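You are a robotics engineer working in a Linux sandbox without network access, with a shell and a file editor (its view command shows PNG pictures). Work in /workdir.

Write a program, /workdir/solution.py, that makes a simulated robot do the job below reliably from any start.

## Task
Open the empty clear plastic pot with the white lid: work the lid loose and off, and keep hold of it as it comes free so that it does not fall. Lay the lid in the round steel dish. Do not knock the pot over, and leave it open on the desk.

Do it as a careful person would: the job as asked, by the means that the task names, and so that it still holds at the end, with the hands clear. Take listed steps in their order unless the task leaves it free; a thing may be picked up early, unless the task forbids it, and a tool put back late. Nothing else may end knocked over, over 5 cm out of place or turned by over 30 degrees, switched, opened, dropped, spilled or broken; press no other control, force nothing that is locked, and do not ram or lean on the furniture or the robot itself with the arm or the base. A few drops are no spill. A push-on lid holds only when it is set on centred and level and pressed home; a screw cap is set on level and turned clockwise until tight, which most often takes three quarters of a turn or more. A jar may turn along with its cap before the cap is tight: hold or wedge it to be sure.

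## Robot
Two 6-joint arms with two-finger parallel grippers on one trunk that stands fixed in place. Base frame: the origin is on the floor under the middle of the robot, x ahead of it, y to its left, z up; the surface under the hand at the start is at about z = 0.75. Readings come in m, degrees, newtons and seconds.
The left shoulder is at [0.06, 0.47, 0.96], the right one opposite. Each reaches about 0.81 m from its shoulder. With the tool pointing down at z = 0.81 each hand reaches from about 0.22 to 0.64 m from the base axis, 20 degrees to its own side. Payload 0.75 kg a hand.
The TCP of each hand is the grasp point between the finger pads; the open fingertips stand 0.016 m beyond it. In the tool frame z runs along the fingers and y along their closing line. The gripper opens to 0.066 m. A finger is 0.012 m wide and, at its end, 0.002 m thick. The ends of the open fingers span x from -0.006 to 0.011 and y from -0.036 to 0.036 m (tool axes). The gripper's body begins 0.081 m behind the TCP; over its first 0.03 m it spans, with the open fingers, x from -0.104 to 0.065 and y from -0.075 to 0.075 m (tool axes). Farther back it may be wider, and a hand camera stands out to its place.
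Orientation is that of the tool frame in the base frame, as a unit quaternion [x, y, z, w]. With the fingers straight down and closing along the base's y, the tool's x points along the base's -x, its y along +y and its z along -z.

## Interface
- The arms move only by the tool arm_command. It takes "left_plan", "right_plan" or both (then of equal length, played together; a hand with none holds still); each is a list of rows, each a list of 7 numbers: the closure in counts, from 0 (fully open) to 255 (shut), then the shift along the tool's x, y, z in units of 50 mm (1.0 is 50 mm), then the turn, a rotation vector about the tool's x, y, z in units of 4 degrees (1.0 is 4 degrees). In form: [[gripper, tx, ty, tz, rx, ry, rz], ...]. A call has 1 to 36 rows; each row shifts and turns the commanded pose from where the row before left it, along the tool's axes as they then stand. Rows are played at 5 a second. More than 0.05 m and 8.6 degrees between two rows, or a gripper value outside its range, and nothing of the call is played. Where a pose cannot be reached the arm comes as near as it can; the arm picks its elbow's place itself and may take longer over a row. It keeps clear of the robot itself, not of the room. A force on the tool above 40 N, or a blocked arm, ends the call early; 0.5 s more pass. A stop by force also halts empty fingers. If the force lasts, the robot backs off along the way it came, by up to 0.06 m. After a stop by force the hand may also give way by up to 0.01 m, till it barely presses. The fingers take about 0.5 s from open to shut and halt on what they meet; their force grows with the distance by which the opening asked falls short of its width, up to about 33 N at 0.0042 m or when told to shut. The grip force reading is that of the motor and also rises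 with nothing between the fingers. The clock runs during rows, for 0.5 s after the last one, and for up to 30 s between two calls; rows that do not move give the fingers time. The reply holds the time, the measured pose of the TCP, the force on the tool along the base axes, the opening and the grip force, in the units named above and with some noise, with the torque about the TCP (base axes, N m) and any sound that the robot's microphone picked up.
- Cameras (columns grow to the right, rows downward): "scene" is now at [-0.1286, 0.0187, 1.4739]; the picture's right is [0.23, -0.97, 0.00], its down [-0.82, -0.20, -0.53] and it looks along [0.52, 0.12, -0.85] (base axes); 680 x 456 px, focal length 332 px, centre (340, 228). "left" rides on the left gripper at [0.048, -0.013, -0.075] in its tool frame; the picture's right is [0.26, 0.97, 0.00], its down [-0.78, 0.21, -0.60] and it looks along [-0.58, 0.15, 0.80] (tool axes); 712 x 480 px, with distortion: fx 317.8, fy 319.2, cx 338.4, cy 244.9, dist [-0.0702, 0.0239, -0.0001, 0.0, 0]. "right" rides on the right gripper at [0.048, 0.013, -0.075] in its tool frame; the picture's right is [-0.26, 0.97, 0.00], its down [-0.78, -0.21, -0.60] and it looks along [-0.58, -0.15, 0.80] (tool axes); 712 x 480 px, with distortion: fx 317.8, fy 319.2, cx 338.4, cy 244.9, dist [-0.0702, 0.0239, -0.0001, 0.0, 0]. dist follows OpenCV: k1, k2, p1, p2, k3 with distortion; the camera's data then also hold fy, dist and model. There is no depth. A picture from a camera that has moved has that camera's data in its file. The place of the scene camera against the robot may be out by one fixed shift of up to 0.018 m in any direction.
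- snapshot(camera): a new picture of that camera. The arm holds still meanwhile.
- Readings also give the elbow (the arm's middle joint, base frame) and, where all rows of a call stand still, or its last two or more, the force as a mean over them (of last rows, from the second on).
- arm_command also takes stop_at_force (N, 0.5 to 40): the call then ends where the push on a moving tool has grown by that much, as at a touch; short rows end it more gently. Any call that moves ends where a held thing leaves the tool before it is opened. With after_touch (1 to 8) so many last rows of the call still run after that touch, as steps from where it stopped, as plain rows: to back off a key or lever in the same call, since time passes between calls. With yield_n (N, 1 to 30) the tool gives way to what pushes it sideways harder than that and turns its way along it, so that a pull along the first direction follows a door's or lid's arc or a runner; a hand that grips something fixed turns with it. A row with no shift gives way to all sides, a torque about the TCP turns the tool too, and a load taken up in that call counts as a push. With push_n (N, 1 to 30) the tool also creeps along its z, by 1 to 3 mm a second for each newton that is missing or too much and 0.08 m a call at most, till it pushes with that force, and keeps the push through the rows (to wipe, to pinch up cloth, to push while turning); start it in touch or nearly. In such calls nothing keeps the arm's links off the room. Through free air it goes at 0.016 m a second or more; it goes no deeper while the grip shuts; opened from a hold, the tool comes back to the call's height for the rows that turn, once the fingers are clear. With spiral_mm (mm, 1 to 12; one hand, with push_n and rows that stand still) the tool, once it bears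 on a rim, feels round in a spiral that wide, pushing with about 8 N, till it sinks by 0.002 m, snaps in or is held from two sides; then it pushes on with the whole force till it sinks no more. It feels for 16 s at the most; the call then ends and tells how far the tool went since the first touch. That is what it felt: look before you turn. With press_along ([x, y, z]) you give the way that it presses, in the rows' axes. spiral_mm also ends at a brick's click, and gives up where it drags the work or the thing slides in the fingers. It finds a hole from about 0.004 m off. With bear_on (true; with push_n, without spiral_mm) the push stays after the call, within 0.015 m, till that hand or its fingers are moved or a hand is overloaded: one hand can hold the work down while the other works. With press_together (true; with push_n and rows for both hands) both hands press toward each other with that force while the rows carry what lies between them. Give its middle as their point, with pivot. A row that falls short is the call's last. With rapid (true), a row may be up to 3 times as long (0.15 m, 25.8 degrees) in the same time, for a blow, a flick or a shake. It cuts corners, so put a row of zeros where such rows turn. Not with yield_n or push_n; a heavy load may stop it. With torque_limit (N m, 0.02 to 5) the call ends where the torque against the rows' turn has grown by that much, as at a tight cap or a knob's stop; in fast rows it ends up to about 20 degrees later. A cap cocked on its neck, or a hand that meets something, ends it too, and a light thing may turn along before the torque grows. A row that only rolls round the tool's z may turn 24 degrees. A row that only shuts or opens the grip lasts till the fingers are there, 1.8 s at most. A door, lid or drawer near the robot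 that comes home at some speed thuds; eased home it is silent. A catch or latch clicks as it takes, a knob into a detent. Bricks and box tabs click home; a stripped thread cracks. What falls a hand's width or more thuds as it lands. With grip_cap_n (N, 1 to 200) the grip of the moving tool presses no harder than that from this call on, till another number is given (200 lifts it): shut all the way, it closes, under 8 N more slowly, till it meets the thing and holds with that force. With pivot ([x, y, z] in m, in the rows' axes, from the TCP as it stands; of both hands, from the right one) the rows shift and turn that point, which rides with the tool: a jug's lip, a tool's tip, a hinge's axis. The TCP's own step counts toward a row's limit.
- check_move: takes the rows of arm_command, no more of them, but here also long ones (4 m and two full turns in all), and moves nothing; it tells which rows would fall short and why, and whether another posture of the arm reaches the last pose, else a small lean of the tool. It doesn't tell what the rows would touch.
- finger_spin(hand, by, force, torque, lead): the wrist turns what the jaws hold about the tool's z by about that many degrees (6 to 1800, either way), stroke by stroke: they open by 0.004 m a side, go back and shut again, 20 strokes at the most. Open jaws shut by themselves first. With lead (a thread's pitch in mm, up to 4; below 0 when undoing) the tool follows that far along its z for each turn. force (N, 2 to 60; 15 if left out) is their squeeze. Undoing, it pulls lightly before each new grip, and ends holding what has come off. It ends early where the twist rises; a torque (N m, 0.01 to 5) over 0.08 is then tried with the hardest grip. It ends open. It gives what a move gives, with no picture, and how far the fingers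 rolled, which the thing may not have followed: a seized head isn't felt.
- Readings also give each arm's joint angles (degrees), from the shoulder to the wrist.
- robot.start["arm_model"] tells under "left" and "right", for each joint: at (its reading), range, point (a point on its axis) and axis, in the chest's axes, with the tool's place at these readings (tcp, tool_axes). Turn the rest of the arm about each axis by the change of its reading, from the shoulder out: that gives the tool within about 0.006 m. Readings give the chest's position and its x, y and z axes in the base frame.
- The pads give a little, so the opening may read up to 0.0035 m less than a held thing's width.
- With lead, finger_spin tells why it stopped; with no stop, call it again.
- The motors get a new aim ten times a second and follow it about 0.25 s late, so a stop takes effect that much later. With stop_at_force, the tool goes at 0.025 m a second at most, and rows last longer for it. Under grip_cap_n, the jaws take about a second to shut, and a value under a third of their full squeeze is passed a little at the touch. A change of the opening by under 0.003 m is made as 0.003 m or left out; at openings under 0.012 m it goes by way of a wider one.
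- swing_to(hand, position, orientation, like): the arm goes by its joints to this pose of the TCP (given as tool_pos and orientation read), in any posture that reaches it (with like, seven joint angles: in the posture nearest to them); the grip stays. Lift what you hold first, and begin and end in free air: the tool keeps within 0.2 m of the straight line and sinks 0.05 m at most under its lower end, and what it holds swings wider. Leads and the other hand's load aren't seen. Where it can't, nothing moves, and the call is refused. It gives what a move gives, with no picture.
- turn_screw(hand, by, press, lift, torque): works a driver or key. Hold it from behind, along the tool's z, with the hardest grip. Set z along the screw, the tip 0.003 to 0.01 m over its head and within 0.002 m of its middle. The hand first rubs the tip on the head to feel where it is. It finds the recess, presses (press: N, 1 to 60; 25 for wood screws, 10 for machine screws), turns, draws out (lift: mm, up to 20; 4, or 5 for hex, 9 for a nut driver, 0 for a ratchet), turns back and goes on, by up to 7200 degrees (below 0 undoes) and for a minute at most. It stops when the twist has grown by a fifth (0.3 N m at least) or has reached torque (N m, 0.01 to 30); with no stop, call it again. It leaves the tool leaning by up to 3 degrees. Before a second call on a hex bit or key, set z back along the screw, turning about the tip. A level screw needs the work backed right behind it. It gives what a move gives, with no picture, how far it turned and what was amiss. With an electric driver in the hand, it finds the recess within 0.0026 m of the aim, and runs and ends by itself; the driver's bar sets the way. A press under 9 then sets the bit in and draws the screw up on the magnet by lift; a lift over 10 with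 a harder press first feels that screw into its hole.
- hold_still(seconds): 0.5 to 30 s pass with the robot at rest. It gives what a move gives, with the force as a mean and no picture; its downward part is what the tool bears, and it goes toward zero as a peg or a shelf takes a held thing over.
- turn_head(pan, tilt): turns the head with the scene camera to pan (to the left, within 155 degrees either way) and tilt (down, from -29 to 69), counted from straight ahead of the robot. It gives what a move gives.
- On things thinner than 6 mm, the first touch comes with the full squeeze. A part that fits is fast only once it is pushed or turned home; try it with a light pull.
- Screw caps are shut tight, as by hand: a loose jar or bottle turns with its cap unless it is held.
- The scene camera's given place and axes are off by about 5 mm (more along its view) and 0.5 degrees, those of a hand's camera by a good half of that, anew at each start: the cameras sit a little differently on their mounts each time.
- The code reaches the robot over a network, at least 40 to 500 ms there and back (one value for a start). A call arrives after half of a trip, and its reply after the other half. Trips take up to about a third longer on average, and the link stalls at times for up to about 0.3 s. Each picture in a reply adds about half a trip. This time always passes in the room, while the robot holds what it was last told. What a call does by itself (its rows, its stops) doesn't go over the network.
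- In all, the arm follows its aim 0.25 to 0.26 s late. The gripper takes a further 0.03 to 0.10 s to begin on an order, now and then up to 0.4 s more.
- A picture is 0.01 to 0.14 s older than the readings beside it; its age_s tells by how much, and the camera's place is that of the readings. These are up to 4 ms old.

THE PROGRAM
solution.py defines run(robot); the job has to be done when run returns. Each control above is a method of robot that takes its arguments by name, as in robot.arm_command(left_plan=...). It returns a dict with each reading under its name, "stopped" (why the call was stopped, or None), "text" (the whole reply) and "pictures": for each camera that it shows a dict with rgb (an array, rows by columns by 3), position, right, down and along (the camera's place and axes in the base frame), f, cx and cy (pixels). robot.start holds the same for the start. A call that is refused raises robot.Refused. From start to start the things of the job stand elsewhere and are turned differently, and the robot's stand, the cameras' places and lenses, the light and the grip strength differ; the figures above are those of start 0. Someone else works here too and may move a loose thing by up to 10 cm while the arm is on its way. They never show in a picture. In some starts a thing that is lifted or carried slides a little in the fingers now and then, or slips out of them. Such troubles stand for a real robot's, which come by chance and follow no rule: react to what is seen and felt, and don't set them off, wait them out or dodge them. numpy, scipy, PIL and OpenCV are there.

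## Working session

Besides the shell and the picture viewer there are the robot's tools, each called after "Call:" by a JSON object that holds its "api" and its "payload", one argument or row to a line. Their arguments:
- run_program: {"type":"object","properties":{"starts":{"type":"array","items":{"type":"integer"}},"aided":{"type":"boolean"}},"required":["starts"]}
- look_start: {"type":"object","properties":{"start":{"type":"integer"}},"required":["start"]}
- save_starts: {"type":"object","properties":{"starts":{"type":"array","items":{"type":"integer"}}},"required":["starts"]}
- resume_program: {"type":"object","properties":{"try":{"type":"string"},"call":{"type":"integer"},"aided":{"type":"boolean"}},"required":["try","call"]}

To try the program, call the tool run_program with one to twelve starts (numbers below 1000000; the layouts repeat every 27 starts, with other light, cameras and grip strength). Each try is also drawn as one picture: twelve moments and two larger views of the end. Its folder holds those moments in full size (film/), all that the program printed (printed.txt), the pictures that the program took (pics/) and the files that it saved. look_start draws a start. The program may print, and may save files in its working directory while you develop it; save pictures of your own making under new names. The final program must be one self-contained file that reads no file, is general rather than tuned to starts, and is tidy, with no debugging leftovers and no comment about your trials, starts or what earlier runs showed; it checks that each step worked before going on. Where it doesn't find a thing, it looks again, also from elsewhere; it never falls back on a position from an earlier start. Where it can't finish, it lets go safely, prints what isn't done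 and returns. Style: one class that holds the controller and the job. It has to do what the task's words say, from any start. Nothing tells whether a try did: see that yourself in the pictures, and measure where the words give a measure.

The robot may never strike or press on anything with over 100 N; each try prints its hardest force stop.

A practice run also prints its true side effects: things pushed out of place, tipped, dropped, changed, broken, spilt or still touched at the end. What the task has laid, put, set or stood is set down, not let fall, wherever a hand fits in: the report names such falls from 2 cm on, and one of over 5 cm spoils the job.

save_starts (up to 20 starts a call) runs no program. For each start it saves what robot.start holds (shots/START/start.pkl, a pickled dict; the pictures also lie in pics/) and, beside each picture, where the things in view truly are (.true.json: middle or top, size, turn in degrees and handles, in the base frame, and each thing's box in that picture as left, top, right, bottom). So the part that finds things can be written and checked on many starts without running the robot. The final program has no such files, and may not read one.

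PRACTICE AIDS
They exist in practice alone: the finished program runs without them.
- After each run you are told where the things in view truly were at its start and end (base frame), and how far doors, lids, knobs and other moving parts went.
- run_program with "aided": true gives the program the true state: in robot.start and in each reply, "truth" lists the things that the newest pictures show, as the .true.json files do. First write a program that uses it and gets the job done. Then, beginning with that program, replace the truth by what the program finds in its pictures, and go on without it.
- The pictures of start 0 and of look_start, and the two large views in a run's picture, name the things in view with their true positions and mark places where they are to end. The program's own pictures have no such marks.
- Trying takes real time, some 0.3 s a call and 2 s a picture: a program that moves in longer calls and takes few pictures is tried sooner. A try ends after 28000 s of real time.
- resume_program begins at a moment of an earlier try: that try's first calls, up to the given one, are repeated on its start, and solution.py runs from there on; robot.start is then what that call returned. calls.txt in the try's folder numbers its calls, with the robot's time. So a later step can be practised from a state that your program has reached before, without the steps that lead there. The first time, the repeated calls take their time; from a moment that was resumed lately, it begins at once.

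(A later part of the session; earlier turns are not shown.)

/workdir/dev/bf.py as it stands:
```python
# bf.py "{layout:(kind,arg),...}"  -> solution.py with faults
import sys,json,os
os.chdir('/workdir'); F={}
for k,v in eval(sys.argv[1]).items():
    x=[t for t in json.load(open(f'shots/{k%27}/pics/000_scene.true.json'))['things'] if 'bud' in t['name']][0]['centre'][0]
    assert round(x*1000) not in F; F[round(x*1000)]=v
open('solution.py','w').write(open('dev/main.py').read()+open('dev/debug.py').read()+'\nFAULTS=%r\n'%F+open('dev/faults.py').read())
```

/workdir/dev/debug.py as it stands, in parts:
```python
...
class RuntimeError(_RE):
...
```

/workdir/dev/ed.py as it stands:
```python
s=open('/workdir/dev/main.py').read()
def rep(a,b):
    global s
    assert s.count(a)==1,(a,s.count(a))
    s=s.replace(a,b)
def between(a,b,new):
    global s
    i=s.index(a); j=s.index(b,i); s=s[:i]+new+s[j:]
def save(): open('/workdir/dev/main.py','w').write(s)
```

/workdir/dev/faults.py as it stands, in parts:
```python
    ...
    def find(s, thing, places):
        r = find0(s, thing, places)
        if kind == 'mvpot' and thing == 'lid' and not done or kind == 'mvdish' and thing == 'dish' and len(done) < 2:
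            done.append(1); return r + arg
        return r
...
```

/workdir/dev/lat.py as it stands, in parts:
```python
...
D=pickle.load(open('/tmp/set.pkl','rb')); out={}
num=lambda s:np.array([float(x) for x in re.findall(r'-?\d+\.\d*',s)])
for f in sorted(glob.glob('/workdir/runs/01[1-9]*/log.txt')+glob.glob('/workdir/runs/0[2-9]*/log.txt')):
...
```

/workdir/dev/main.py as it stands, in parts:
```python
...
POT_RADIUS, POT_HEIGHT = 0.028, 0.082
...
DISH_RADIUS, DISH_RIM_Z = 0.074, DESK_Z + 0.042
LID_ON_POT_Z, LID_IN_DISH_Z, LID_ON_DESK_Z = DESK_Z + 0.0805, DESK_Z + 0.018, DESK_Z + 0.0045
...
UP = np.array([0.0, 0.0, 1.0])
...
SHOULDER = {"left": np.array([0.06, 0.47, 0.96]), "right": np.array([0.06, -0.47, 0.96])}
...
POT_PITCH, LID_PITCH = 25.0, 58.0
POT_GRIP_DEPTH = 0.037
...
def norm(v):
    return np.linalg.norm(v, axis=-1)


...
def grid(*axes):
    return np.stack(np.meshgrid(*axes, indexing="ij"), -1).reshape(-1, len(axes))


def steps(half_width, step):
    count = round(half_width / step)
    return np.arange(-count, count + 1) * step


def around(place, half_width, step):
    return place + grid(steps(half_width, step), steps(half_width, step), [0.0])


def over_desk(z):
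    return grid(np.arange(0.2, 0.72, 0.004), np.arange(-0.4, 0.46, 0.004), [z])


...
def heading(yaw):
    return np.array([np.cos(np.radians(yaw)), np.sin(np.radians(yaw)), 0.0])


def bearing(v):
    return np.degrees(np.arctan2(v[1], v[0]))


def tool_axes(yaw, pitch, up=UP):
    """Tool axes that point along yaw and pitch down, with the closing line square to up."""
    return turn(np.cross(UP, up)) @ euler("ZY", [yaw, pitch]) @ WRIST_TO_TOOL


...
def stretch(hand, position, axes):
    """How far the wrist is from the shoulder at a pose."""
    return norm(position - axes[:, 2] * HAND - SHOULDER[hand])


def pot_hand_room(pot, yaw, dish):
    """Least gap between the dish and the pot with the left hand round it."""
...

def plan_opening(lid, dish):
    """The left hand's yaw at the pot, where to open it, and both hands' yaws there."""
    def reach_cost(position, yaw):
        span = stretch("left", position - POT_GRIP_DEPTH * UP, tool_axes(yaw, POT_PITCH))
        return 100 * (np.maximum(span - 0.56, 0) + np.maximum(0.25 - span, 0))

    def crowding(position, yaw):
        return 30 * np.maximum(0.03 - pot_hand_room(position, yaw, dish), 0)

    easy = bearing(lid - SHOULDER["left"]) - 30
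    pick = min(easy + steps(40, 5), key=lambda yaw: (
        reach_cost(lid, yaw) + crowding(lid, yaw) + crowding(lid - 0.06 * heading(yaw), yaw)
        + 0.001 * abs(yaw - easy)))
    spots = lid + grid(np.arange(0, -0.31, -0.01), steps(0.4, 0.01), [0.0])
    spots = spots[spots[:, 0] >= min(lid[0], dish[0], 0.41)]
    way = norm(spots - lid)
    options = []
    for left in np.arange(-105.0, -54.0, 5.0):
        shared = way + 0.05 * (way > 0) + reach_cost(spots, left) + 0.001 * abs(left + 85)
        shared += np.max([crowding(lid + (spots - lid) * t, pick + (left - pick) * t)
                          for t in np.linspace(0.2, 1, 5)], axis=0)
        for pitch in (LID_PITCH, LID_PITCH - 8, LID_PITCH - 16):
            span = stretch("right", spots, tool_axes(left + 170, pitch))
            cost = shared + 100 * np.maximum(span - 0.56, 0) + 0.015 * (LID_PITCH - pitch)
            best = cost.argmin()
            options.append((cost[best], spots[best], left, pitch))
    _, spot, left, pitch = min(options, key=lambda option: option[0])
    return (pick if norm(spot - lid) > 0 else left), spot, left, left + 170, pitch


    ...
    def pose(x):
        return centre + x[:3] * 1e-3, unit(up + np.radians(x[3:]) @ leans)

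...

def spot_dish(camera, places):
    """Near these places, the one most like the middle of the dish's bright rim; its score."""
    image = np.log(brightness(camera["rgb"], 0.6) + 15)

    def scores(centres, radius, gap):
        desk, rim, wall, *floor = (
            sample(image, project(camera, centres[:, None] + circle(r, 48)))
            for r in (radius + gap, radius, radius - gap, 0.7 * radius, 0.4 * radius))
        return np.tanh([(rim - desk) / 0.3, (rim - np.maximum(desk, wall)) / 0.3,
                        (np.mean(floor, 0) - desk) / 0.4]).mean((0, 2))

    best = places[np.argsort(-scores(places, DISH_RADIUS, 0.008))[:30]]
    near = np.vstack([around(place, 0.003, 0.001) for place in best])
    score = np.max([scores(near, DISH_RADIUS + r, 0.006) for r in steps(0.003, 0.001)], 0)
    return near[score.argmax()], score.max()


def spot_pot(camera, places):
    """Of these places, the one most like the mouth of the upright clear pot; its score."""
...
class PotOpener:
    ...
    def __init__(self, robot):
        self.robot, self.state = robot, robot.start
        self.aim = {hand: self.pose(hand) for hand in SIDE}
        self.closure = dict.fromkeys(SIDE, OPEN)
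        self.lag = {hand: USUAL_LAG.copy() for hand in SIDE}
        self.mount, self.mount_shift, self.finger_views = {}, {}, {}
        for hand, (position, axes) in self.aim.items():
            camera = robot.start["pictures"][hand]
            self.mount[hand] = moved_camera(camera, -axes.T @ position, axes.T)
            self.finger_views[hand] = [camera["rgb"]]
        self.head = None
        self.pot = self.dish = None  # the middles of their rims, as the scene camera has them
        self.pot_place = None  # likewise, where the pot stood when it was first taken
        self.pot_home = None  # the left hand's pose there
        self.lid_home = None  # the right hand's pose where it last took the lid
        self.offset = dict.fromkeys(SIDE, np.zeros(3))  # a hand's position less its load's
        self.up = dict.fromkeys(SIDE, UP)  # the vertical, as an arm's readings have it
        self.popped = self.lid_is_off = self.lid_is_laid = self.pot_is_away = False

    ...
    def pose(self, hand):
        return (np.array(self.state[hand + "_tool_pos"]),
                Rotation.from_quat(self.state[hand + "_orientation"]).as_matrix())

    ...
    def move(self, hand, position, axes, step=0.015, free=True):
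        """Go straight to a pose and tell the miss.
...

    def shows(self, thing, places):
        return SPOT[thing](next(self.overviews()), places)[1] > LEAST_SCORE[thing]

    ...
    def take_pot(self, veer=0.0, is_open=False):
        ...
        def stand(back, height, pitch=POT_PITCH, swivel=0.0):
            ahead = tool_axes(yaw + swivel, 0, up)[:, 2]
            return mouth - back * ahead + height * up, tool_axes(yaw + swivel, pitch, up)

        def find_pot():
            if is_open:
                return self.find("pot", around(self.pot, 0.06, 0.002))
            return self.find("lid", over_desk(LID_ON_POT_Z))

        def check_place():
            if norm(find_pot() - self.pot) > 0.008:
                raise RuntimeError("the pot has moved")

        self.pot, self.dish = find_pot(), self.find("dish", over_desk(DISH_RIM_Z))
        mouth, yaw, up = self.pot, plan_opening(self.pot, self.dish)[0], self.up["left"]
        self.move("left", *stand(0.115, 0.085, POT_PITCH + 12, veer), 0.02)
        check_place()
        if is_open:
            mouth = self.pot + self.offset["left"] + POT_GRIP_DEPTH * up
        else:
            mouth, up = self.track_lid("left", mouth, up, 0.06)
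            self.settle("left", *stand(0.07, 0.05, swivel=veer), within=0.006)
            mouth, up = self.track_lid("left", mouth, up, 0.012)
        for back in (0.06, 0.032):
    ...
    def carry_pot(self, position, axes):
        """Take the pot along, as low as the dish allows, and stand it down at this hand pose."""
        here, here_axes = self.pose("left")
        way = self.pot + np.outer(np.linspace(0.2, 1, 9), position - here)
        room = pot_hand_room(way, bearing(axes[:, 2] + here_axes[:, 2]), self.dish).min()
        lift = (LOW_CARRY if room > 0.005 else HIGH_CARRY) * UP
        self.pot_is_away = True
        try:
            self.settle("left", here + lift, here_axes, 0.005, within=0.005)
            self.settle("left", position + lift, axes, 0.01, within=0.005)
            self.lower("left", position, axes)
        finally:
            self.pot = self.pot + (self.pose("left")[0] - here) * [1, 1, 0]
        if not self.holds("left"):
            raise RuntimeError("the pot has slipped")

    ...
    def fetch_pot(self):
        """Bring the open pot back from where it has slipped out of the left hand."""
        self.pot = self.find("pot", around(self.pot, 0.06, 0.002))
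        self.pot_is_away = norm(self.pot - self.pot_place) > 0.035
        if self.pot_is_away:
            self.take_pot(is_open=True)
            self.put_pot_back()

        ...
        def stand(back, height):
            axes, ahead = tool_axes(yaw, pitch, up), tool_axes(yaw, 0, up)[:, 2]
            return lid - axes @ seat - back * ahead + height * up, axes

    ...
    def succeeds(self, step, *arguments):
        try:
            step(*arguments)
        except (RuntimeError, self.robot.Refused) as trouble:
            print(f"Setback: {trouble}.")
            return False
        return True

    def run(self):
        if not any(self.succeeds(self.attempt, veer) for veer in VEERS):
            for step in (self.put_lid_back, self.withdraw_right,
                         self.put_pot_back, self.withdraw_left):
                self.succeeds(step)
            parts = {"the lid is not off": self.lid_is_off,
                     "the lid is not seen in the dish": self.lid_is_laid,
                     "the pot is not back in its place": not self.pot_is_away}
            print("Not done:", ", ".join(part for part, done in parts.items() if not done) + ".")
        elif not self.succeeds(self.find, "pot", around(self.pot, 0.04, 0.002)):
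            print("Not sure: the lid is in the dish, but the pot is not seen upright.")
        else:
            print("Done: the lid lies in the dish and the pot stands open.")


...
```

Call:
{"api": "run_program", "payload": {
  "starts": [6,14,13,3,9],
  "aided": true
}}

```text
start 6: the program ran to its end; ended at 136 s after 89 calls; force stops 0; side effects: none; picture: runs/017_start6/film.png
truly, at the start (base frame, m): cotton bud pot middle [0.545, 0.143, 0.791], turned 61.0 degrees; dish top [0.529, -0.061, 0.764], turned -62.0 degrees; bud pot lid middle [0.545, 0.143, 0.831], turned 61.0 degrees; steel parts dish middle [0.529, -0.061, 0.771], turned -62.0 degrees; dust brush middle [0.642, 0.236, 0.755], turned -79.0 degrees; screwdriver bit middle [0.657, -0.027, 0.759], turned to 0.0 degrees (shut 0.0, open 360.0); tighten key middle [0.665, 0.026, 0.77], slid to -0.0 (shut 0.0, open 0.002); unscrew key middle [0.669, 0.047, 0.77], slid to -0.0 (shut 0.0, open 0.002); electric screwdriver middle [0.671, 0.059, 0.759], turned -99.0 degrees; paste spreader middle [0.725, 0.22, 0.754], turned -106.0 degrees; red solid state drive middle [0.7, -0.115, 0.753], turned 104.0 degrees; spare memory module middle [0.705, 0.34, 0.752], turned -109.0 degrees
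truly, at the end (base frame, m): cotton bud pot middle [0.55, 0.139, 0.791], turned 36.0 degrees; dish top [0.529, -0.061, 0.764], turned -62.0 degrees; short flex cable middle [0.471, -0.528, 0.84], turned to -0.0 degrees (shut -60.0, open 60.0); dust brush middle [0.642, 0.236, 0.755], turned -79.0 degrees; upper memory module middle [0.485, -0.569, 0.846], turned -95.0 degrees; returned memory module middle [0.685, 0.405, 0.752], turned -76.0 degrees; lower memory module middle [0.484, -0.579, 0.843], turned -95.0 degrees; spare memory module middle [0.705, 0.34, 0.752], turned -109.0 degrees; power supply middle [0.603, -0.454, 0.775], turned -137.0 degrees; bud pot lid middle [0.53, -0.064, 0.768], turned 32.0 degrees; paste spreader middle [0.725, 0.22, 0.754], turned -106.0 degrees; steel parts dish middle [0.529, -0.061, 0.771], turned -62.0 degrees; mainboard middle [0.516, -0.6, 0.801], turned -95.0 degrees; electric screwdriver middle [0.671, 0.059, 0.759], turned -99.0 degrees; unscrew key middle [0.669, 0.047, 0.77], slid to -0.0 (shut 0.0, open 0.002)
truly, parts that move: screwdriver bit turns from 0 (shut) to 360 (open) degrees: 0 at the start, 0 to 0 on the way, 0 at the end; tighten key slides from 0 (shut) to 2 (open) mm: -0 at the start, -0 to -0 on the way, -0 at the end; unscrew key slides from 0 (shut) to 2 (open) mm: -0 at the start, -0 to -0 on the way, -0 at the end; short flex cable turns from -60 (shut) to 60 (open) degrees: -0 at the start, -0 to -0 on the way, -0 at the end; aerial lead turns from -60 (shut) to 60 (open) degrees: -0.1 at the start, -0.1 to -0.1 on the way, -0.1 at the end; test key slides from 0 (shut) to 2 (open) mm: -0 at the start, -0 to -0 on the way, -0 at the end; control key slides from 0 (shut) to 3 (open) mm: -0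 at the start, -0 to -0 on the way, -0 at the end; menu key slides from 0 (shut) to 3 (open) mm: -0 at the start, -0 to -0 on the way, -0 at the end
FAULT pot2 0.02
Setback: injected loss.
Done: the lid lies in the dish and the pot stands open.

start 14: the program ran to its end; ended at 173 s after 128 calls; force stops 0; side effects: bud pot was pushed out of place; picture: runs/017_start14/film.png
truly, at the start (base frame, m): cotton bud pot middle [0.513, 0.148, 0.791], turned 91.0 degrees; dish top [0.479, -0.152, 0.764], turned 160.0 degrees; bud pot lid middle [0.513, 0.148, 0.831], turned 91.0 degrees; steel parts dish middle [0.479, -0.152, 0.771], turned 160.0 degrees; dust brush middle [0.642, 0.186, 0.755], turned -79.0 degrees; screwdriver bit middle [0.657, -0.077, 0.759], turned to 0.0 degrees (shut 0.0, open 360.0); tighten key middle [0.665, -0.024, 0.77], slid to -0.0 (shut 0.0, open 0.002); unscrew key middle [0.669, -0.003, 0.77], slid to -0.0 (shut 0.0, open 0.002); electric screwdriver middle [0.671, 0.009, 0.759], turned -99.0 degrees; spare memory module middle [0.705, 0.29, 0.752], turned -109.0 degrees; returned memory module middle [0.685, 0.355, 0.752], turned -76.0 degrees
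truly, at the end (base frame, m): cotton bud pot middle [0.385, 0.085, 0.791], turned 79.0 degrees; dish top [0.479, -0.152, 0.764], turned 160.0 degrees; bud pot lid middle [0.475, -0.156, 0.768], turned 67.0 degrees; steel parts dish middle [0.479, -0.152, 0.771], turned 160.0 degrees; returned memory module middle [0.685, 0.355, 0.752], turned -76.0 degrees; dust brush middle [0.642, 0.186, 0.755], turned -79.0 degrees; spare memory module middle [0.705, 0.29, 0.752], turned -109.0 degrees; upper memory module middle [0.485, -0.619, 0.846], turned -95.0 degrees; lower memory module middle [0.484, -0.629, 0.843], turned -95.0 degrees; paste spreader middle [0.725, 0.17, 0.754], turned -106.0 degrees; power supply middle [0.603, -0.504, 0.775], turned -137.0 degrees; long flex cable middle [0.418, -0.682, 0.833], turned to 0.1 degrees (shut -60.0, open 60.0); mainboard middle [0.516, -0.65, 0.801], turned -95.0 degrees
truly, parts that move: screwdriver bit turns from 0 (shut) to 360 (open) degrees: 0 at the start, 0 to 0 on the way, 0 at the end; tighten key slides from 0 (shut) to 2 (open) mm: -0 at the start, -0 to -0 on the way, -0 at the end; unscrew key slides from 0 (shut) to 2 (open) mm: -0 at the start, -0 to -0 on the way, -0 at the end; short flex cable turns from -60 (shut) to 60 (open) degrees: -0 at the start, -0 to -0 on the way, -0 at the end; aerial lead turns from -60 (shut) to 60 (open) degrees: -0.1 at the start, -0.1 to -0.1 on the way, -0.1 at the end; upper front memory clip turns from 0 (shut) to 10 (open) degrees: 0 at the start, 0 to 0 on the way, 0 at the end; lower front memory clip turns from 0 (shut) to 10 (open) degrees: 0 at the start, 0 to 0 on the way, 0 at the end; brass cooler screw turns from 0 (shut) to 1080 (open) degrees: 0 at the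 start, 0 to 0 on the way, 0 at the end
FAULT pot2 0.05
Setback: injected loss.
Setback: the left hand does not see the pot where it was.
Setback: the pot is not to be seen as it should be.
Setback: the pot is not to be seen as it should be.
Setback: the pot is not to be seen as it should be.
Setback: the pot is not to be seen as it should be.
Not done: the pot is not back in its place.

start 13: the program ran to its end; ended at 129 s after 79 calls; force stops 0; side effects: none; picture: runs/017_start13/film.png
truly, at the start (base frame, m): cotton bud pot middle [0.363, 0.134, 0.791], turned -149.0 degrees; dish top [0.422, 0.0, 0.764], turned 90.0 degrees; steel parts dish middle [0.422, 0.0, 0.771], turned 90.0 degrees; bud pot lid middle [0.363, 0.134, 0.831], turned -149.0 degrees; screwdriver bit middle [0.607, 0.023, 0.759], turned to 0.0 degrees (shut 0.0, open 360.0); tighten key middle [0.615, 0.076, 0.77], slid to -0.0 (shut 0.0, open 0.002); red solid state drive middle [0.65, -0.065, 0.753], turned 104.0 degrees; electric screwdriver middle [0.621, 0.109, 0.759], turned -99.0 degrees; dust brush middle [0.592, 0.286, 0.755], turned -79.0 degrees; control key middle [0.685, -0.216, 0.77], slid to -0.0 (shut 0.0, open 0.003); menu key middle [0.687, -0.24, 0.77], slid to -0.0 (shut 0.0, open 0.003); shift key middle [0.705, -0.225, 0.771], slid to -0.0 (shut 0.0, open 0.003); aerial lead middle [0.406, -0.48, 0.83], turned to -0.1 degrees (shut -60.0, open 60.0); alt key middle [0.688, -0.264, 0.77], slid to -0.0 (shut 0.0, open 0.003); power supply middle [0.553, -0.404, 0.775], turned -137.0 degrees
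truly, at the end (base frame, m): cotton bud pot middle [0.372, 0.13, 0.791], turned -148.0 degrees; dish top [0.422, 0.0, 0.764], turned 90.0 degrees; dust brush middle [0.592, 0.286, 0.755], turned -79.0 degrees; upper memory module middle [0.435, -0.519, 0.846], turned -95.0 degrees; lower memory module middle [0.434, -0.529, 0.843], turned -95.0 degrees; spare memory module middle [0.655, 0.39, 0.752], turned -109.0 degrees; returned memory module middle [0.635, 0.455, 0.752], turned -76.0 degrees; paste spreader middle [0.675, 0.27, 0.754], turned -106.0 degrees; long flex cable middle [0.368, -0.582, 0.833], turned to 0.1 degrees (shut -60.0, open 60.0); power supply middle [0.553, -0.404, 0.775], turned -137.0 degrees; mainboard middle [0.466, -0.55, 0.801], turned -95.0 degrees; wide flex cable middle [0.394, -0.608, 0.843], turned to 0.0 degrees (shut -60.0, open 60.0); electric screwdriver middle [0.621, 0.109, 0.759], turned -99.0 degrees; bud pot lid middle [0.424, -0.005, 0.768], turned -139.0 degrees; steel parts dish middle [0.422, 0.0, 0.771], turned 90.0 degrees; test key middle [0.773, 0.22, 0.786], slid to -0.0 (shut 0.0, open 0.002)
truly, parts that move: screwdriver bit turns from 0 (shut) to 360 (open) degrees: 0 at the start, 0 to 0 on the way, 0 at the end; tighten key slides from 0 (shut) to 2 (open) mm: -0 at the start, -0 to -0 on the way, -0 at the end; control key slides from 0 (shut) to 3 (open) mm: -0 at the start, -0 to -0 on the way, -0 at the end; menu key slides from 0 (shut) to 3 (open) mm: -0 at the start, -0 to -0 on the way, -0 at the end; shift key slides from 0 (shut) to 3 (open) mm: -0 at the start, -0 to -0 on the way, -0 at the end; aerial lead turns from -60 (shut) to 60 (open) degrees: -0.1 at the start, -0.1 to -0.1 on the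 way, -0.1 at the end; alt key slides from 0 (shut) to 3 (open) mm: -0 at the start, -0 to -0 on the way, -0 at the end; long flex cable turns from -60 (shut) to 60 (open) degrees: 0.1 at the start, 0.1 to 0.1 on the way, 0.1 at the end
FAULT deep 0.019
Setback: the left hand has missed the pot.
Done: the lid lies in the dish and the pot stands open.

start 3: the program ran to its end; ended at 110 s after 64 calls; force stops 0; side effects: none; picture: runs/017_start3/film.png
truly, at the start (base frame, m): cotton bud pot middle [0.405, 0.09, 0.791], turned -69.0 degrees; dish top [0.364, -0.09, 0.764], turned 107.0 degrees; steel parts dish middle [0.364, -0.09, 0.771], turned 107.0 degrees; bud pot lid middle [0.405, 0.09, 0.831], turned -69.0 degrees; dust brush middle [0.592, 0.186, 0.755], turned -79.0 degrees; returned memory module middle [0.635, 0.355, 0.752], turned -76.0 degrees; spare memory module middle [0.655, 0.29, 0.752], turned -109.0 degrees; screwdriver bit middle [0.607, -0.077, 0.759], turned to 0.0 degrees (shut 0.0, open 360.0); paste spreader middle [0.675, 0.17, 0.754], turned -106.0 degrees; tighten key middle [0.615, -0.024, 0.77], slid to -0.0 (shut 0.0, open 0.002); unscrew key middle [0.619, -0.003, 0.77], slid to -0.0 (shut 0.0, open 0.002); electric screwdriver middle [0.621, 0.009, 0.759], turned -99.0 degrees; red solid state drive middle [0.65, -0.165, 0.753], turned 104.0 degrees; test key middle [0.773, 0.12, 0.786], slid to -0.0 (shut 0.0, open 0.002); paste pot lid middle [0.81, 0.32, 0.773], turned -90.0 degrees; thermal paste pot middle [0.81, 0.32, 0.762], turned -90.0 degrees
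truly, at the end (base frame, m): cotton bud pot middle [0.412, 0.087, 0.791], turned -66.0 degrees; dish top [0.364, -0.09, 0.764], turned 107.0 degrees; bud pot lid middle [0.361, -0.098, 0.768], turned -47.0 degrees; returned memory module middle [0.635, 0.355, 0.752], turned -76.0 degrees; dust brush middle [0.592, 0.186, 0.755], turned -79.0 degrees; steel parts dish middle [0.364, -0.09, 0.771], turned 107.0 degrees; spare memory module middle [0.655, 0.29, 0.752], turned -109.0 degrees; upper memory module middle [0.435, -0.619, 0.846], turned -95.0 degrees; power supply middle [0.553, -0.504, 0.775], turned -137.0 degrees; lower memory module middle [0.434, -0.629, 0.843], turned -95.0 degrees; paste spreader middle [0.675, 0.17, 0.754], turned -106.0 degrees; control key middle [0.685, -0.316, 0.77], slid to -0.0 (shut 0.0, open 0.003); menu key middle [0.687, -0.34, 0.77], slid to -0.0 (shut 0.0, open 0.003); red solid state drive middle [0.65, -0.165, 0.753], turned 104.0 degrees; alt key middle [0.688, -0.364, 0.77], slid to -0.0 (shut 0.0, open 0.003); mainboard middle [0.466, -0.65, 0.801], turned -95.0 degrees
truly, parts that move: screwdriver bit turns from 0 (shut) to 360 (open) degrees: 0 at the start, 0 to 0 on the way, 0 at the end; tighten key slides from 0 (shut) to 2 (open) mm: -0 at the start, -0 to -0 on the way, -0 at the end; unscrew key slides from 0 (shut) to 2 (open) mm: -0 at the start, -0 to -0 on the way, -0 at the end; test key slides from 0 (shut) to 2 (open) mm: -0 at the start, -0 to -0 on the way, -0 at the end; control key slides from 0 (shut) to 3 (open) mm: -0 at the start, -0 to -0 on the way, -0 at the end; menu key slides from 0 (shut) to 3 (open) mm: -0 at the start, -0 to -0 on the way, -0 at the end; alt key slides from 0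 (shut) to 3 (open) mm: -0 at the start, -0 to -0 on the way, -0 at the end
FAULT mvpot [0.05, 0.06, 0]
Setback: the pot has moved.
Done: the lid lies in the dish and the pot stands open.

start 9: the program ran to its end; ended at 137 s after 78 calls; force stops 0; side effects: none; picture: runs/017_start9/film.png
truly, at the start (base frame, m): cotton bud pot middle [0.521, 0.23, 0.791], turned -113.0 degrees; dish top [0.539, -0.044, 0.764], turned 102.0 degrees; bud pot lid middle [0.521, 0.23, 0.831], turned -113.0 degrees; steel parts dish middle [0.539, -0.044, 0.771], turned 102.0 degrees; screwdriver bit middle [0.657, 0.023, 0.759], turned to 0.0 degrees (shut 0.0, open 360.0); tighten key middle [0.665, 0.076, 0.77], slid to -0.0 (shut 0.0, open 0.002); unscrew key middle [0.669, 0.097, 0.77], slid to -0.0 (shut 0.0, open 0.002); electric screwdriver middle [0.671, 0.109, 0.759], turned -99.0 degrees; dust brush middle [0.642, 0.286, 0.755], turned -79.0 degrees; red solid state drive middle [0.7, -0.065, 0.753], turned 104.0 degrees
truly, at the end (base frame, m): cotton bud pot middle [0.526, 0.229, 0.791], turned -113.0 degrees; dish top [0.539, -0.044, 0.764], turned 102.0 degrees; short flex cable middle [0.471, -0.478, 0.84], turned to -0.0 degrees (shut -60.0, open 60.0); upper memory module middle [0.485, -0.519, 0.846], turned -95.0 degrees; lower memory module middle [0.484, -0.529, 0.843], turned -95.0 degrees; dust brush middle [0.642, 0.286, 0.755], turned -79.0 degrees; returned memory module middle [0.685, 0.455, 0.752], turned -76.0 degrees; spare memory module middle [0.705, 0.39, 0.752], turned -109.0 degrees; wide flex cable middle [0.444, -0.608, 0.843], turned to 0.0 degrees (shut -60.0, open 60.0); mainboard middle [0.516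, -0.55, 0.801], turned -95.0 degrees; power supply middle [0.603, -0.404, 0.775], turned -137.0 degrees; paste spreader middle [0.725, 0.27, 0.754], turned -106.0 degrees; electric screwdriver middle [0.671, 0.109, 0.759], turned -99.0 degrees; unscrew key middle [0.669, 0.097, 0.77], slid to -0.0 (shut 0.0, open 0.002); bud pot lid middle [0.541, -0.053, 0.768], turned -158.0 degrees; steel parts dish middle [0.539, -0.044, 0.771], turned 102.0 degrees
truly, parts that move: screwdriver bit turns from 0 (shut) to 360 (open) degrees: 0 at the start, 0 to 0 on the way, 0 at the end; tighten key slides from 0 (shut) to 2 (open) mm: -0 at the start, -0 to -0 on the way, -0 at the end; unscrew key slides from 0 (shut) to 2 (open) mm: -0 at the start, -0 to -0 on the way, -0 at the end; short flex cable turns from -60 (shut) to 60 (open) degrees: -0 at the start, -0 to -0 on the way, -0 at the end; aerial lead turns from -60 (shut) to 60 (open) degrees: -0.1 at the start, -0.1 to -0.1 on the way, -0.1 at the end; test key slides from 0 (shut) to 2 (open) mm: -0 at the start, -0 to -0 on the way, -0 at the end; wide flex cable turns from -60 (shut) to 60 (open) degrees: 0 at the start, 0 to 0 on the way, 0 at the end; control key slides from 0 (shut) to 3 (open) mm: -0 at the start, -0 to -0 on the way, -0 at the end
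FAULT mvdish [0.05, -0.06, 0]
Done: the lid lies in the dish and the pot stands open.
```

```bash
cd /workdir; for r in 14 6; do awk '/injected/{f=1} f' runs/017_start$r/log.txt | grep "pot \|pot\b.*0\.[0-9][0-9]$\|TROUBLE\|plan\|GRIP" | cut -c1-130 | head -16; done; grep "GRIP" runs/017_start13/log.txt | cut -c1-130; grep -h "GRIP left 255" runs/01[2-7]*/log.txt | awk '{print $9}' | sort | uniq -c | tr '\n' ' '; grep -h "GRIP right 255" runs/01[2-7]*/log.txt | awk '{print $9}' | sort | uniq -c| tr '\n' ' '
```

```text
TROUBLE injected loss
#64 107.2 GRIP left 0 [0.4533, 0.132, 0.8353] 0.066 0.0 pot[0.483, 0.092, 0.791] t0 dish[0.479, -0.152, 0.771] t0 lid[0.475, -0.15
    spot_pot [0.4895 0.0871 0.8305] 0.87
    spot_pot [0.4895 0.0871 0.8305] 0.87
    plan -71.71456350988885 [0.4495 0.0571 0.8305] -95.0 75.0 58.0
    spot_pot [0.4895 0.0871 0.8305] 0.87
    pot [0.4873 0.0744 0.8334] 0.53
TROUBLE the left hand does not see the pot where it was
    spot_pot [0.4675 0.1131 0.8305] 0.43
    spot_pot [0.4715 0.1111 0.8305] 0.47
    spot_pot [0.4675 0.1391 0.8305] 0.48
    spot_pot [0.4675 0.1111 0.8305] 0.42
    spot_pot [0.5255 0.1471 0.8305] 0.50
TROUBLE the pot is not to be seen as it should be
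    spot_pot [0.4675 0.1111 0.8305] 0.44
    spot_pot [0.4675 0.1111 0.8305] 0.43
TROUBLE injected loss
#60 92.0 GRIP left 0 [0.442, 0.1109, 0.8305] 0.066 0.0 pot[0.444, 0.068, 0.791] t0 dish[0.529, -0.061, 0.771] t0 lid[0.53, -0.064,
    spot_pot [0.4621 0.0676 0.8305] 0.85
    spot_pot [0.4621 0.0676 0.8305] 0.82
    plan -75.02152949044518 [0.4521 0.0476 0.8305] -90.0 80.0 58.0
    spot_pot [0.4621 0.0656 0.8305] 0.81
    pot [0.4392 0.067  0.8292] 0.92
    pot [0.4404 0.0664 0.8292] 0.86
#77 113.8 GRIP left 255 [0.4411, 0.0668, 0.7912] 0.0541 17.7 pot[0.443, 0.067, 0.791] t0 dish[0.529, -0.061, 0.771] t0 lid[0.53, -
#85 127.5 GRIP left 0 [0.5469, 0.1384, 0.7903] 0.066 0.2 pot[0.55, 0.139, 0.791] t0 dish[0.529, -0.061, 0.771] t0 lid[0.53, -0.064
    spot_pot [0.5699 0.141  0.8305] 0.84
#18 28.1 GRIP left 255 [0.3629, 0.1131, 0.7926] 0.049 18.6 pot[0.366, 0.134, 0.791] t0 lid[0.366, 0.134, 0.831] t0 dish[0.422, 0.0
#19 30.0 GRIP left 0 [0.3629, 0.1131, 0.7924] 0.0661 0.0 pot[0.366, 0.134, 0.791] t0 lid[0.366, 0.134, 0.831] t0 dish[0.422, 0.0, 
#37 57.1 GRIP left 255 [0.3649, 0.1303, 0.7925] 0.0538 19.1 pot[0.368, 0.134, 0.791] t0 lid[0.368, 0.134, 0.831] t0 dish[0.422, 0.
#50 76.3 GRIP right 255 [0.3627, 0.1357, 0.8376] 0.0607 17.6 pot[0.369, 0.133, 0.791] t0 lid[0.369, 0.133, 0.831] t0 dish[0.422, 0
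#66 103.4 GRIP right 0 [0.4159, -0.0017, 0.7806] 0.0661 0.0 pot[0.368, 0.132, 0.791] t0 lid[0.424, -0.005, 0.768] t0 dish[0.422, 0
#73 117.7 GRIP left 0 [0.3696, 0.1276, 0.792] 0.0659 0.0 pot[0.372, 0.13, 0.791] t0 dish[0.422, 0.0, 0.771] t0 lid[0.424, -0.005, 
      1 0.049       1 0.0505       1 0.0519       2 0.052       2 0.0525       1 0.0526       1 0.0528       1 0.0529       1 0.053       1 0.0531       2 0.0532       2 0.0535       2 0.0536       2 0.0537       7 0.0538       4 0.0539       2 0.054       3 0.0541       3 0.0542       1 0.0544       1 0.0546       1 0.0595       3 0.0596       4 0.0597       3 0.0598       1 0.06       4 0.0601       4 0.0602       5 0.0603       1 0.0604       4 0.0605       3 0.0606       6 0.0607 
```

```bash
cd /workdir; awk '/injected/{f=1} f' runs/017_start14/log.txt | grep "move" | sed 's/dish.*//; s/lag.*F/F/' | head -9; python3 -c "
from PIL import Image
import pickle
C=pickle.load(open('runs/017_start14/cams.pkl','rb')); n=[k for k in C if C[k]['name']=='left'][-1]
c=Image.new('RGB',(712+680,480)); c.paste(Image.fromarray(C[n]['rgb']).point(lambda v:int(255*(v/255)**0.7)),(0,0))
C=pickle.load(open('runs/017_start6/cams.pkl','rb')); n=[k for k in C if C[k]['name']=='left'][-2]
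c.paste(Image.fromarray(C[n]['rgb']).point(lambda v:int(255*(v/255)**0.7)),(712,0)); c.save('/tmp/a.png')"
```

```text
#65 110.5 move left [0.4444 0.1905 0.8586] miss [ 3.  -0.3  3.3] F [ 10.  -5. -10.] op 0.066 0.066 pot[0.483, 0.092, 0.791] t0 lid[0.475, -0.156, 0.768] t0 
#66 112.9 move left [0.4412 0.1914 0.9385] miss [-3.2  0.9 -1.5] F [  0.  -1. -10.] op 0.066 0.066 pot[0.483, 0.092, 0.791] t0 lid[0.475, -0.156, 0.768] t0 
#67 115.4 move left [0.422  0.3415 0.9835] miss [2.  1.5 3.5] F [14.  0. -5.] op 0.066 0.066 pot[0.483, 0.092, 0.791] t0 lid[0.475, -0.156, 0.768] t0 
#74 121.7 move left [0.4499 0.1981 0.9175] miss [-1.   0.8  4.5] F [-11.   5.   3.] op 0.066 0.066 pot[0.483, 0.092, 0.791] t0 lid[0.475, -0.156, 0.768] t0 
#76 125.2 move left [0.4523 0.1359 0.79  ] miss [ 0.2  0.5 -4.5] F [-8.  4.  9.] op 0.066 0.066 pot[0.385, 0.085, 0.791] t0 
#77 126.5 move left [0.4533 0.134  0.7938] miss [ 1.2 -1.4 -0.7] F [  8.  -4. -11.] op 0.066 0.066 pot[0.385, 0.085, 0.791] t0 
#79 130.4 move left [0.4347 0.1904 0.8161] miss [ 0.9 -0.3  2.3] F [  9.  -5. -13.] op 0.066 0.066 pot[0.385, 0.085, 0.791] t0 lid[0.475, -0.156, 0.768] t0 
#80 133.3 move left [0.4331 0.1924 0.9396] miss [-1.6  2.  -0.4] F [ -0.   0. -10.] op 0.066 0.066 pot[0.385, 0.085, 0.791] t0 lid[0.475, -0.156, 0.768] t0 
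#81 135.9 move left [0.4223 0.3439 0.9814] miss [2.3 3.9 1.4] F [14. -0. -5.] op 0.066 0.066 pot[0.385, 0.085, 0.791] t0 lid[0.475, -0.156, 0.768] t0 
```

View /tmp/a.png

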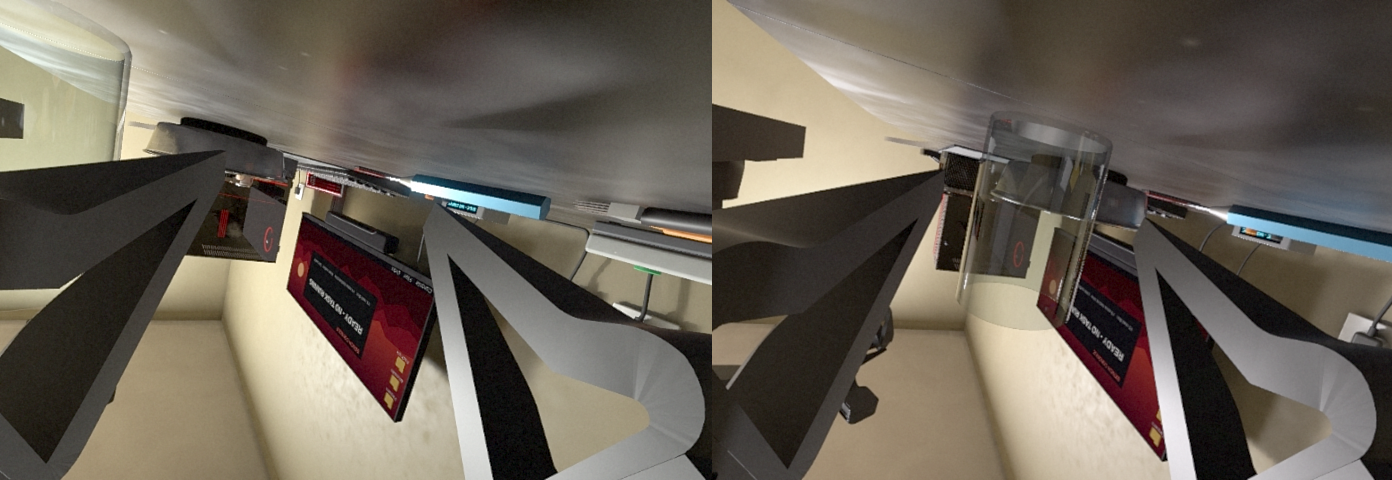

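```bash
cd /workdir; python3 - <<'E'
exec(open('dev/ed.py').read())
between("def plan_opening(","    spots = lid + grid(",'''def reach_cost(pot, yaw):
    span = stretch("left", pot - POT_GRIP_DEPTH * UP, tool_axes(yaw, POT_PITCH))
    return 100 * (np.maximum(span - 0.56, 0) + np.maximum(0.25 - span, 0))


def room_cost(pot, yaw, dish):
    return 30 * np.maximum(0.03 - pot_hand_room(pot, yaw, dish), 0)


def plan_pick(pot, dish, wish):
    """The yaw nearest to wish at which the left hand gets round the pot with ease."""
    return min(wish + steps(40, 5), key=lambda yaw: (
        reach_cost(pot, yaw) + room_cost(pot, yaw, dish)
        + room_cost(pot - 0.06 * heading(yaw), yaw, dish) + 0.001 * abs(yaw - wish)))


def plan_opening(lid, dish):
    """The left hand's yaw at the pot; where to open it; both yaws and the right pitch there."""
    pick = plan_pick(lid, dish, bearing(lid - SHOULDER["left"]) - 30)
''')
rep("crowding(lid + (spots - lid) * t, pick + (left - pick) * t)","room_cost(lid + (spots - lid) * t, pick + (left - pick) * t, dish)")
between("        def find_pot():",'''        self.move("left", *stand(0.115''','''        def check_place():
            if norm(self.find_pot(is_open) - self.pot) > 0.008:
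                raise RuntimeError("the pot has moved")

        self.dish = self.find("dish", over_desk(DISH_RIM_Z))
        self.pot = mouth = self.find_pot(is_open)
        yaw, up = plan_opening(mouth, self.dish)[0], self.up["left"]
        if self.pot_is_away:
            yaw = plan_pick(mouth, self.dish, self.pot_yaw)
''')
rep('''    def shows(self''','''    def find_pot(self, is_open):
        if not is_open:
            return self.find("lid", over_desk(LID_ON_POT_Z))
        places = around(self.pot, 0.14, 0.002)
        free = norm((places - self.dish)[:, :2]) > DISH_RADIUS + POT_RADIUS - 0.005
        return self.find("pot", places[free])

    def shows(self''')
rep('''* [1, 1, 0]
''','''* [1, 1, 0]
            self.pot_yaw = bearing(self.pose("left")[1][:, 2])
''')
rep('''        self.lid_home = None''','''        self.pot_yaw = None  # that hand's yaw where it last had the pot
        self.lid_home = None''')
rep('''        self.pot = self.find("pot", around(self.pot, 0.06, 0.002))
''','''        self.pot = self.find_pot(is_open=True)
''')
rep('''self.succeeds(self.find, "pot", around(self.pot, 0.04, 0.002))''','''self.succeeds(self.find_pot, True)''')
save()
E
cat > dev/twide.py <<'E'
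import sys,pickle,glob,re,numpy as np
sys.path.insert(0,'/workdir/dev'); from main import *
num=lambda s:np.array([float(x) for x in re.findall(r'-?\d+\.\d*',s)]); o=[]; rs=np.random.RandomState(0)
for f in sorted(glob.glob('/workdir/runs/01[2-9]*/log.txt')):
    L=open(f).read().strip().split('\n')
    if 'spot_pot' not in L[-1]: continue
    pot=num(L[-1])[:3]; dish=num([l for l in L if 'spot_dish' in l][-1])[:3]
    C=pickle.load(open(f.replace('log.txt','cams.pkl'),'rb')); c=C[max(C)]
    P=around(pot+heading(rs.uniform(0,360))*.09,.14,.002); P=P[norm((P-dish)[:,:2])>.097]
    t=spot_pot(c,P[norm(P-pot)<.02]); w=spot_pot(c,P[norm(P-pot)>.025]); o.append((round(float(t[1]),2),round(float(w[1]),2)))
print(sorted(o,key=lambda a:a[0]-a[1])[:10],len(o))
E
python3 dev/twide.py; python3 dev/bf.py "{6:('pot2',0.02),14:('pot2',0.05),13:('deep',0.016)}"
```

```text
[(0.81, 0.74), (0.8, 0.71), (0.67, 0.58), (0.78, 0.66), (0.83, 0.69), (0.78, 0.64), (0.74, 0.59), (0.88, 0.72), (0.9, 0.74), (0.9, 0.74)] 35
```

Call:
{"api": "run_program", "payload": {
  "starts": [6,14,13],
  "aided": true
}}

```text
start 6: the program ran to its end; ended at 231 s after 148 calls; force stops 0; side effects: bud pot was pushed out of place; picture: runs/018_start6/film.png
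truly, at the start (base frame, m): cotton bud pot middle [0.545, 0.143, 0.791], turned 61.0 degrees; dish top [0.529, -0.061, 0.764], turned -62.0 degrees; bud pot lid middle [0.545, 0.143, 0.831], turned 61.0 degrees; steel parts dish middle [0.529, -0.061, 0.771], turned -62.0 degrees; dust brush middle [0.642, 0.236, 0.755], turned -79.0 degrees; screwdriver bit middle [0.657, -0.027, 0.759], turned to 0.0 degrees (shut 0.0, open 360.0); tighten key middle [0.665, 0.026, 0.77], slid to -0.0 (shut 0.0, open 0.002); unscrew key middle [0.669, 0.047, 0.77], slid to -0.0 (shut 0.0, open 0.002); electric screwdriver middle [0.671, 0.059, 0.759], turned -99.0 degrees; paste spreader middle [0.725, 0.22, 0.754], turned -106.0 degrees; red solid state drive middle [0.7, -0.115, 0.753], turned 104.0 degrees; spare memory module middle [0.705, 0.34, 0.752], turned -109.0 degrees
truly, at the end (base frame, m): cotton bud pot middle [0.379, 0.042, 0.791], turned -3.0 degrees; dish top [0.529, -0.061, 0.764], turned -62.0 degrees; short flex cable middle [0.471, -0.528, 0.84], turned to -0.0 degrees (shut -60.0, open 60.0); upper memory module middle [0.485, -0.569, 0.846], turned -95.0 degrees; dust brush middle [0.642, 0.236, 0.755], turned -79.0 degrees; lower memory module middle [0.484, -0.579, 0.843], turned -95.0 degrees; returned memory module middle [0.685, 0.405, 0.752], turned -76.0 degrees; spare memory module middle [0.705, 0.34, 0.752], turned -109.0 degrees; power supply middle [0.603, -0.454, 0.775], turned -137.0 degrees; bud pot lid middle [0.531, -0.067, 0.768], turned 33.0 degrees; steel parts dish middle [0.529, -0.061, 0.771], turned -62.0 degrees; mainboard middle [0.516, -0.6, 0.801], turned -95.0 degrees; paste spreader middle [0.725, 0.22, 0.754], turned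 -106.0 degrees; electric screwdriver middle [0.671, 0.059, 0.759], turned -99.0 degrees
truly, parts that move: screwdriver bit turns from 0 (shut) to 360 (open) degrees: 0 at the start, 0 to 0 on the way, 0 at the end; tighten key slides from 0 (shut) to 2 (open) mm: -0 at the start, -0 to -0 on the way, -0 at the end; unscrew key slides from 0 (shut) to 2 (open) mm: -0 at the start, -0 to -0 on the way, -0 at the end; short flex cable turns from -60 (shut) to 60 (open) degrees: -0 at the start, -0 to -0 on the way, -0 at the end; aerial lead turns from -60 (shut) to 60 (open) degrees: -0.1 at the start, -0.1 to -0.1 on the way, -0.1 at the end; test key slides from 0 (shut) to 2 (open) mm: -0 at the start, -0 to -0 on the way, -0 at the end; control key slides from 0 (shut) to 3 (open) mm: -0 at the start, -0 to -0 on the way, -0 at the end; menu key slides from 0 (shut) to 3 (open) mm: -0 at the start, -0 to -0 on the way, -0 at the end
FAULT pot2 0.02
Setback: injected loss.
Setback: the left hand has missed the pot.
Setback: the left hand does not get to its place.
Setback: the left hand does not get to its place.
Setback: the left hand does not get to its place.
Setback: the left hand does not get to its place.
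Not done: the pot is not back in its place.

start 14: the program ran to its end; ended at 172 s after 104 calls; force stops 0; side effects: none; picture: runs/018_start14/film.png
truly, at the start (base frame, m): cotton bud pot middle [0.513, 0.148, 0.791], turned 91.0 degrees; dish top [0.479, -0.152, 0.764], turned 160.0 degrees; bud pot lid middle [0.513, 0.148, 0.831], turned 91.0 degrees; steel parts dish middle [0.479, -0.152, 0.771], turned 160.0 degrees; dust brush middle [0.642, 0.186, 0.755], turned -79.0 degrees; screwdriver bit middle [0.657, -0.077, 0.759], turned to 0.0 degrees (shut 0.0, open 360.0); tighten key middle [0.665, -0.024, 0.77], slid to -0.0 (shut 0.0, open 0.002); unscrew key middle [0.669, -0.003, 0.77], slid to -0.0 (shut 0.0, open 0.002); electric screwdriver middle [0.671, 0.009, 0.759], turned -99.0 degrees; spare memory module middle [0.705, 0.29, 0.752], turned -109.0 degrees; returned memory module middle [0.685, 0.355, 0.752], turned -76.0 degrees
truly, at the end (base frame, m): cotton bud pot middle [0.515, 0.143, 0.791], turned 82.0 degrees; dish top [0.479, -0.152, 0.764], turned 160.0 degrees; bud pot lid middle [0.477, -0.157, 0.768], turned 67.0 degrees; steel parts dish middle [0.479, -0.152, 0.771], turned 160.0 degrees; returned memory module middle [0.685, 0.355, 0.752], turned -76.0 degrees; dust brush middle [0.642, 0.186, 0.755], turned -79.0 degrees; spare memory module middle [0.705, 0.29, 0.752], turned -109.0 degrees; upper memory module middle [0.485, -0.619, 0.846], turned -95.0 degrees; lower memory module middle [0.484, -0.629, 0.843], turned -95.0 degrees; power supply middle [0.603, -0.504, 0.775], turned -137.0 degrees; paste spreader middle [0.725, 0.17, 0.754], turned -106.0 degrees; mainboard middle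 [0.516, -0.65, 0.801], turned -95.0 degrees
truly, parts that move: screwdriver bit turns from 0 (shut) to 360 (open) degrees: 0 at the start, 0 to 0 on the way, 0 at the end; tighten key slides from 0 (shut) to 2 (open) mm: -0 at the start, -0 to -0 on the way, -0 at the end; unscrew key slides from 0 (shut) to 2 (open) mm: -0 at the start, -0 to -0 on the way, -0 at the end; short flex cable turns from -60 (shut) to 60 (open) degrees: -0 at the start, -0 to -0 on the way, -0 at the end; aerial lead turns from -60 (shut) to 60 (open) degrees: -0.1 at the start, -0.1 to -0.1 on the way, -0.1 at the end; upper front memory clip turns from 0 (shut) to 10 (open) degrees: 0 at the start, 0 to 0 on the way, 0 at the end; lower front memory clip turns from 0 (shut) to 10 (open) degrees: 0 at the start, 0 to 0 on the way, 0 at the end; brass cooler screw turns from 0 (shut) to 1080 (open) degrees: 0 at the start, 0 to 0 on the way, 0 at the end
FAULT pot2 0.05
Setback: injected loss.
Setback: the left hand does not see the pot where it was.
Done: the lid lies in the dish and the pot stands open.

start 13: the program ran to its end; ended at 97 s after 57 calls; force stops 0; side effects: none; picture: runs/018_start13/film.png
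truly, at the start (base frame, m): cotton bud pot middle [0.363, 0.134, 0.791], turned -149.0 degrees; dish top [0.422, 0.0, 0.764], turned 90.0 degrees; steel parts dish middle [0.422, 0.0, 0.771], turned 90.0 degrees; bud pot lid middle [0.363, 0.134, 0.831], turned -149.0 degrees; screwdriver bit middle [0.607, 0.023, 0.759], turned to 0.0 degrees (shut 0.0, open 360.0); tighten key middle [0.615, 0.076, 0.77], slid to -0.0 (shut 0.0, open 0.002); red solid state drive middle [0.65, -0.065, 0.753], turned 104.0 degrees; electric screwdriver middle [0.621, 0.109, 0.759], turned -99.0 degrees; dust brush middle [0.592, 0.286, 0.755], turned -79.0 degrees; control key middle [0.685, -0.216, 0.77], slid to -0.0 (shut 0.0, open 0.003); menu key middle [0.687, -0.24, 0.77], slid to -0.0 (shut 0.0, open 0.003); shift key middle [0.705, -0.225, 0.771], slid to -0.0 (shut 0.0, open 0.003); aerial lead middle [0.406, -0.48, 0.83], turned to -0.1 degrees (shut -60.0, open 60.0); alt key middle [0.688, -0.264, 0.77], slid to -0.0 (shut 0.0, open 0.003); power supply middle [0.553, -0.404, 0.775], turned -137.0 degrees
truly, at the end (base frame, m): cotton bud pot middle [0.37, 0.132, 0.791], turned -149.0 degrees; dish top [0.422, 0.0, 0.764], turned 90.0 degrees; dust brush middle [0.592, 0.286, 0.755], turned -79.0 degrees; upper memory module middle [0.435, -0.519, 0.846], turned -95.0 degrees; lower memory module middle [0.434, -0.529, 0.843], turned -95.0 degrees; spare memory module middle [0.655, 0.39, 0.752], turned -109.0 degrees; returned memory module middle [0.635, 0.455, 0.752], turned -76.0 degrees; paste spreader middle [0.675, 0.27, 0.754], turned -106.0 degrees; long flex cable middle [0.368, -0.582, 0.833], turned to 0.1 degrees (shut -60.0, open 60.0); power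 supply middle [0.553, -0.404, 0.775], turned -137.0 degrees; mainboard middle [0.466, -0.55, 0.801], turned -95.0 degrees; wide flex cable middle [0.394, -0.608, 0.843], turned to 0.0 degrees (shut -60.0, open 60.0); electric screwdriver middle [0.621, 0.109, 0.759], turned -99.0 degrees; tighten key middle [0.615, 0.076, 0.77], slid to -0.0 (shut 0.0, open 0.002); bud pot lid middle [0.426, 0.0, 0.768], turned -144.0 degrees; steel parts dish middle [0.422, 0.0, 0.771], turned 90.0 degrees
truly, parts that move: screwdriver bit turns from 0 (shut) to 360 (open) degrees: 0 at the start, 0 to 0 on the way, 0 at the end; tighten key slides from 0 (shut) to 2 (open) mm: -0 at the start, -0 to -0 on the way, -0 at the end; control key slides from 0 (shut) to 3 (open) mm: -0 at the start, -0 to -0 on the way, -0 at the end; menu key slides from 0 (shut) to 3 (open) mm: -0 at the start, -0 to -0 on the way, -0 at the end; shift key slides from 0 (shut) to 3 (open) mm: -0 at the start, -0 to -0 on the way, -0 at the end; aerial lead turns from -60 (shut) to 60 (open) degrees: -0.1 at the start, -0.1 to -0.1 on the way, -0.1 at the end; alt key slides from 0 (shut) to 3 (open) mm: -0 at the start, -0 to -0 on the way, -0 at the end; long flex cable turns from -60 (shut) to 60 (open) degrees: 0.1 at the start, 0.1 to 0.1 on the way, 0.1 at the end
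FAULT deep 0.016
Done: the lid lies in the dish and the pot stands open.
```

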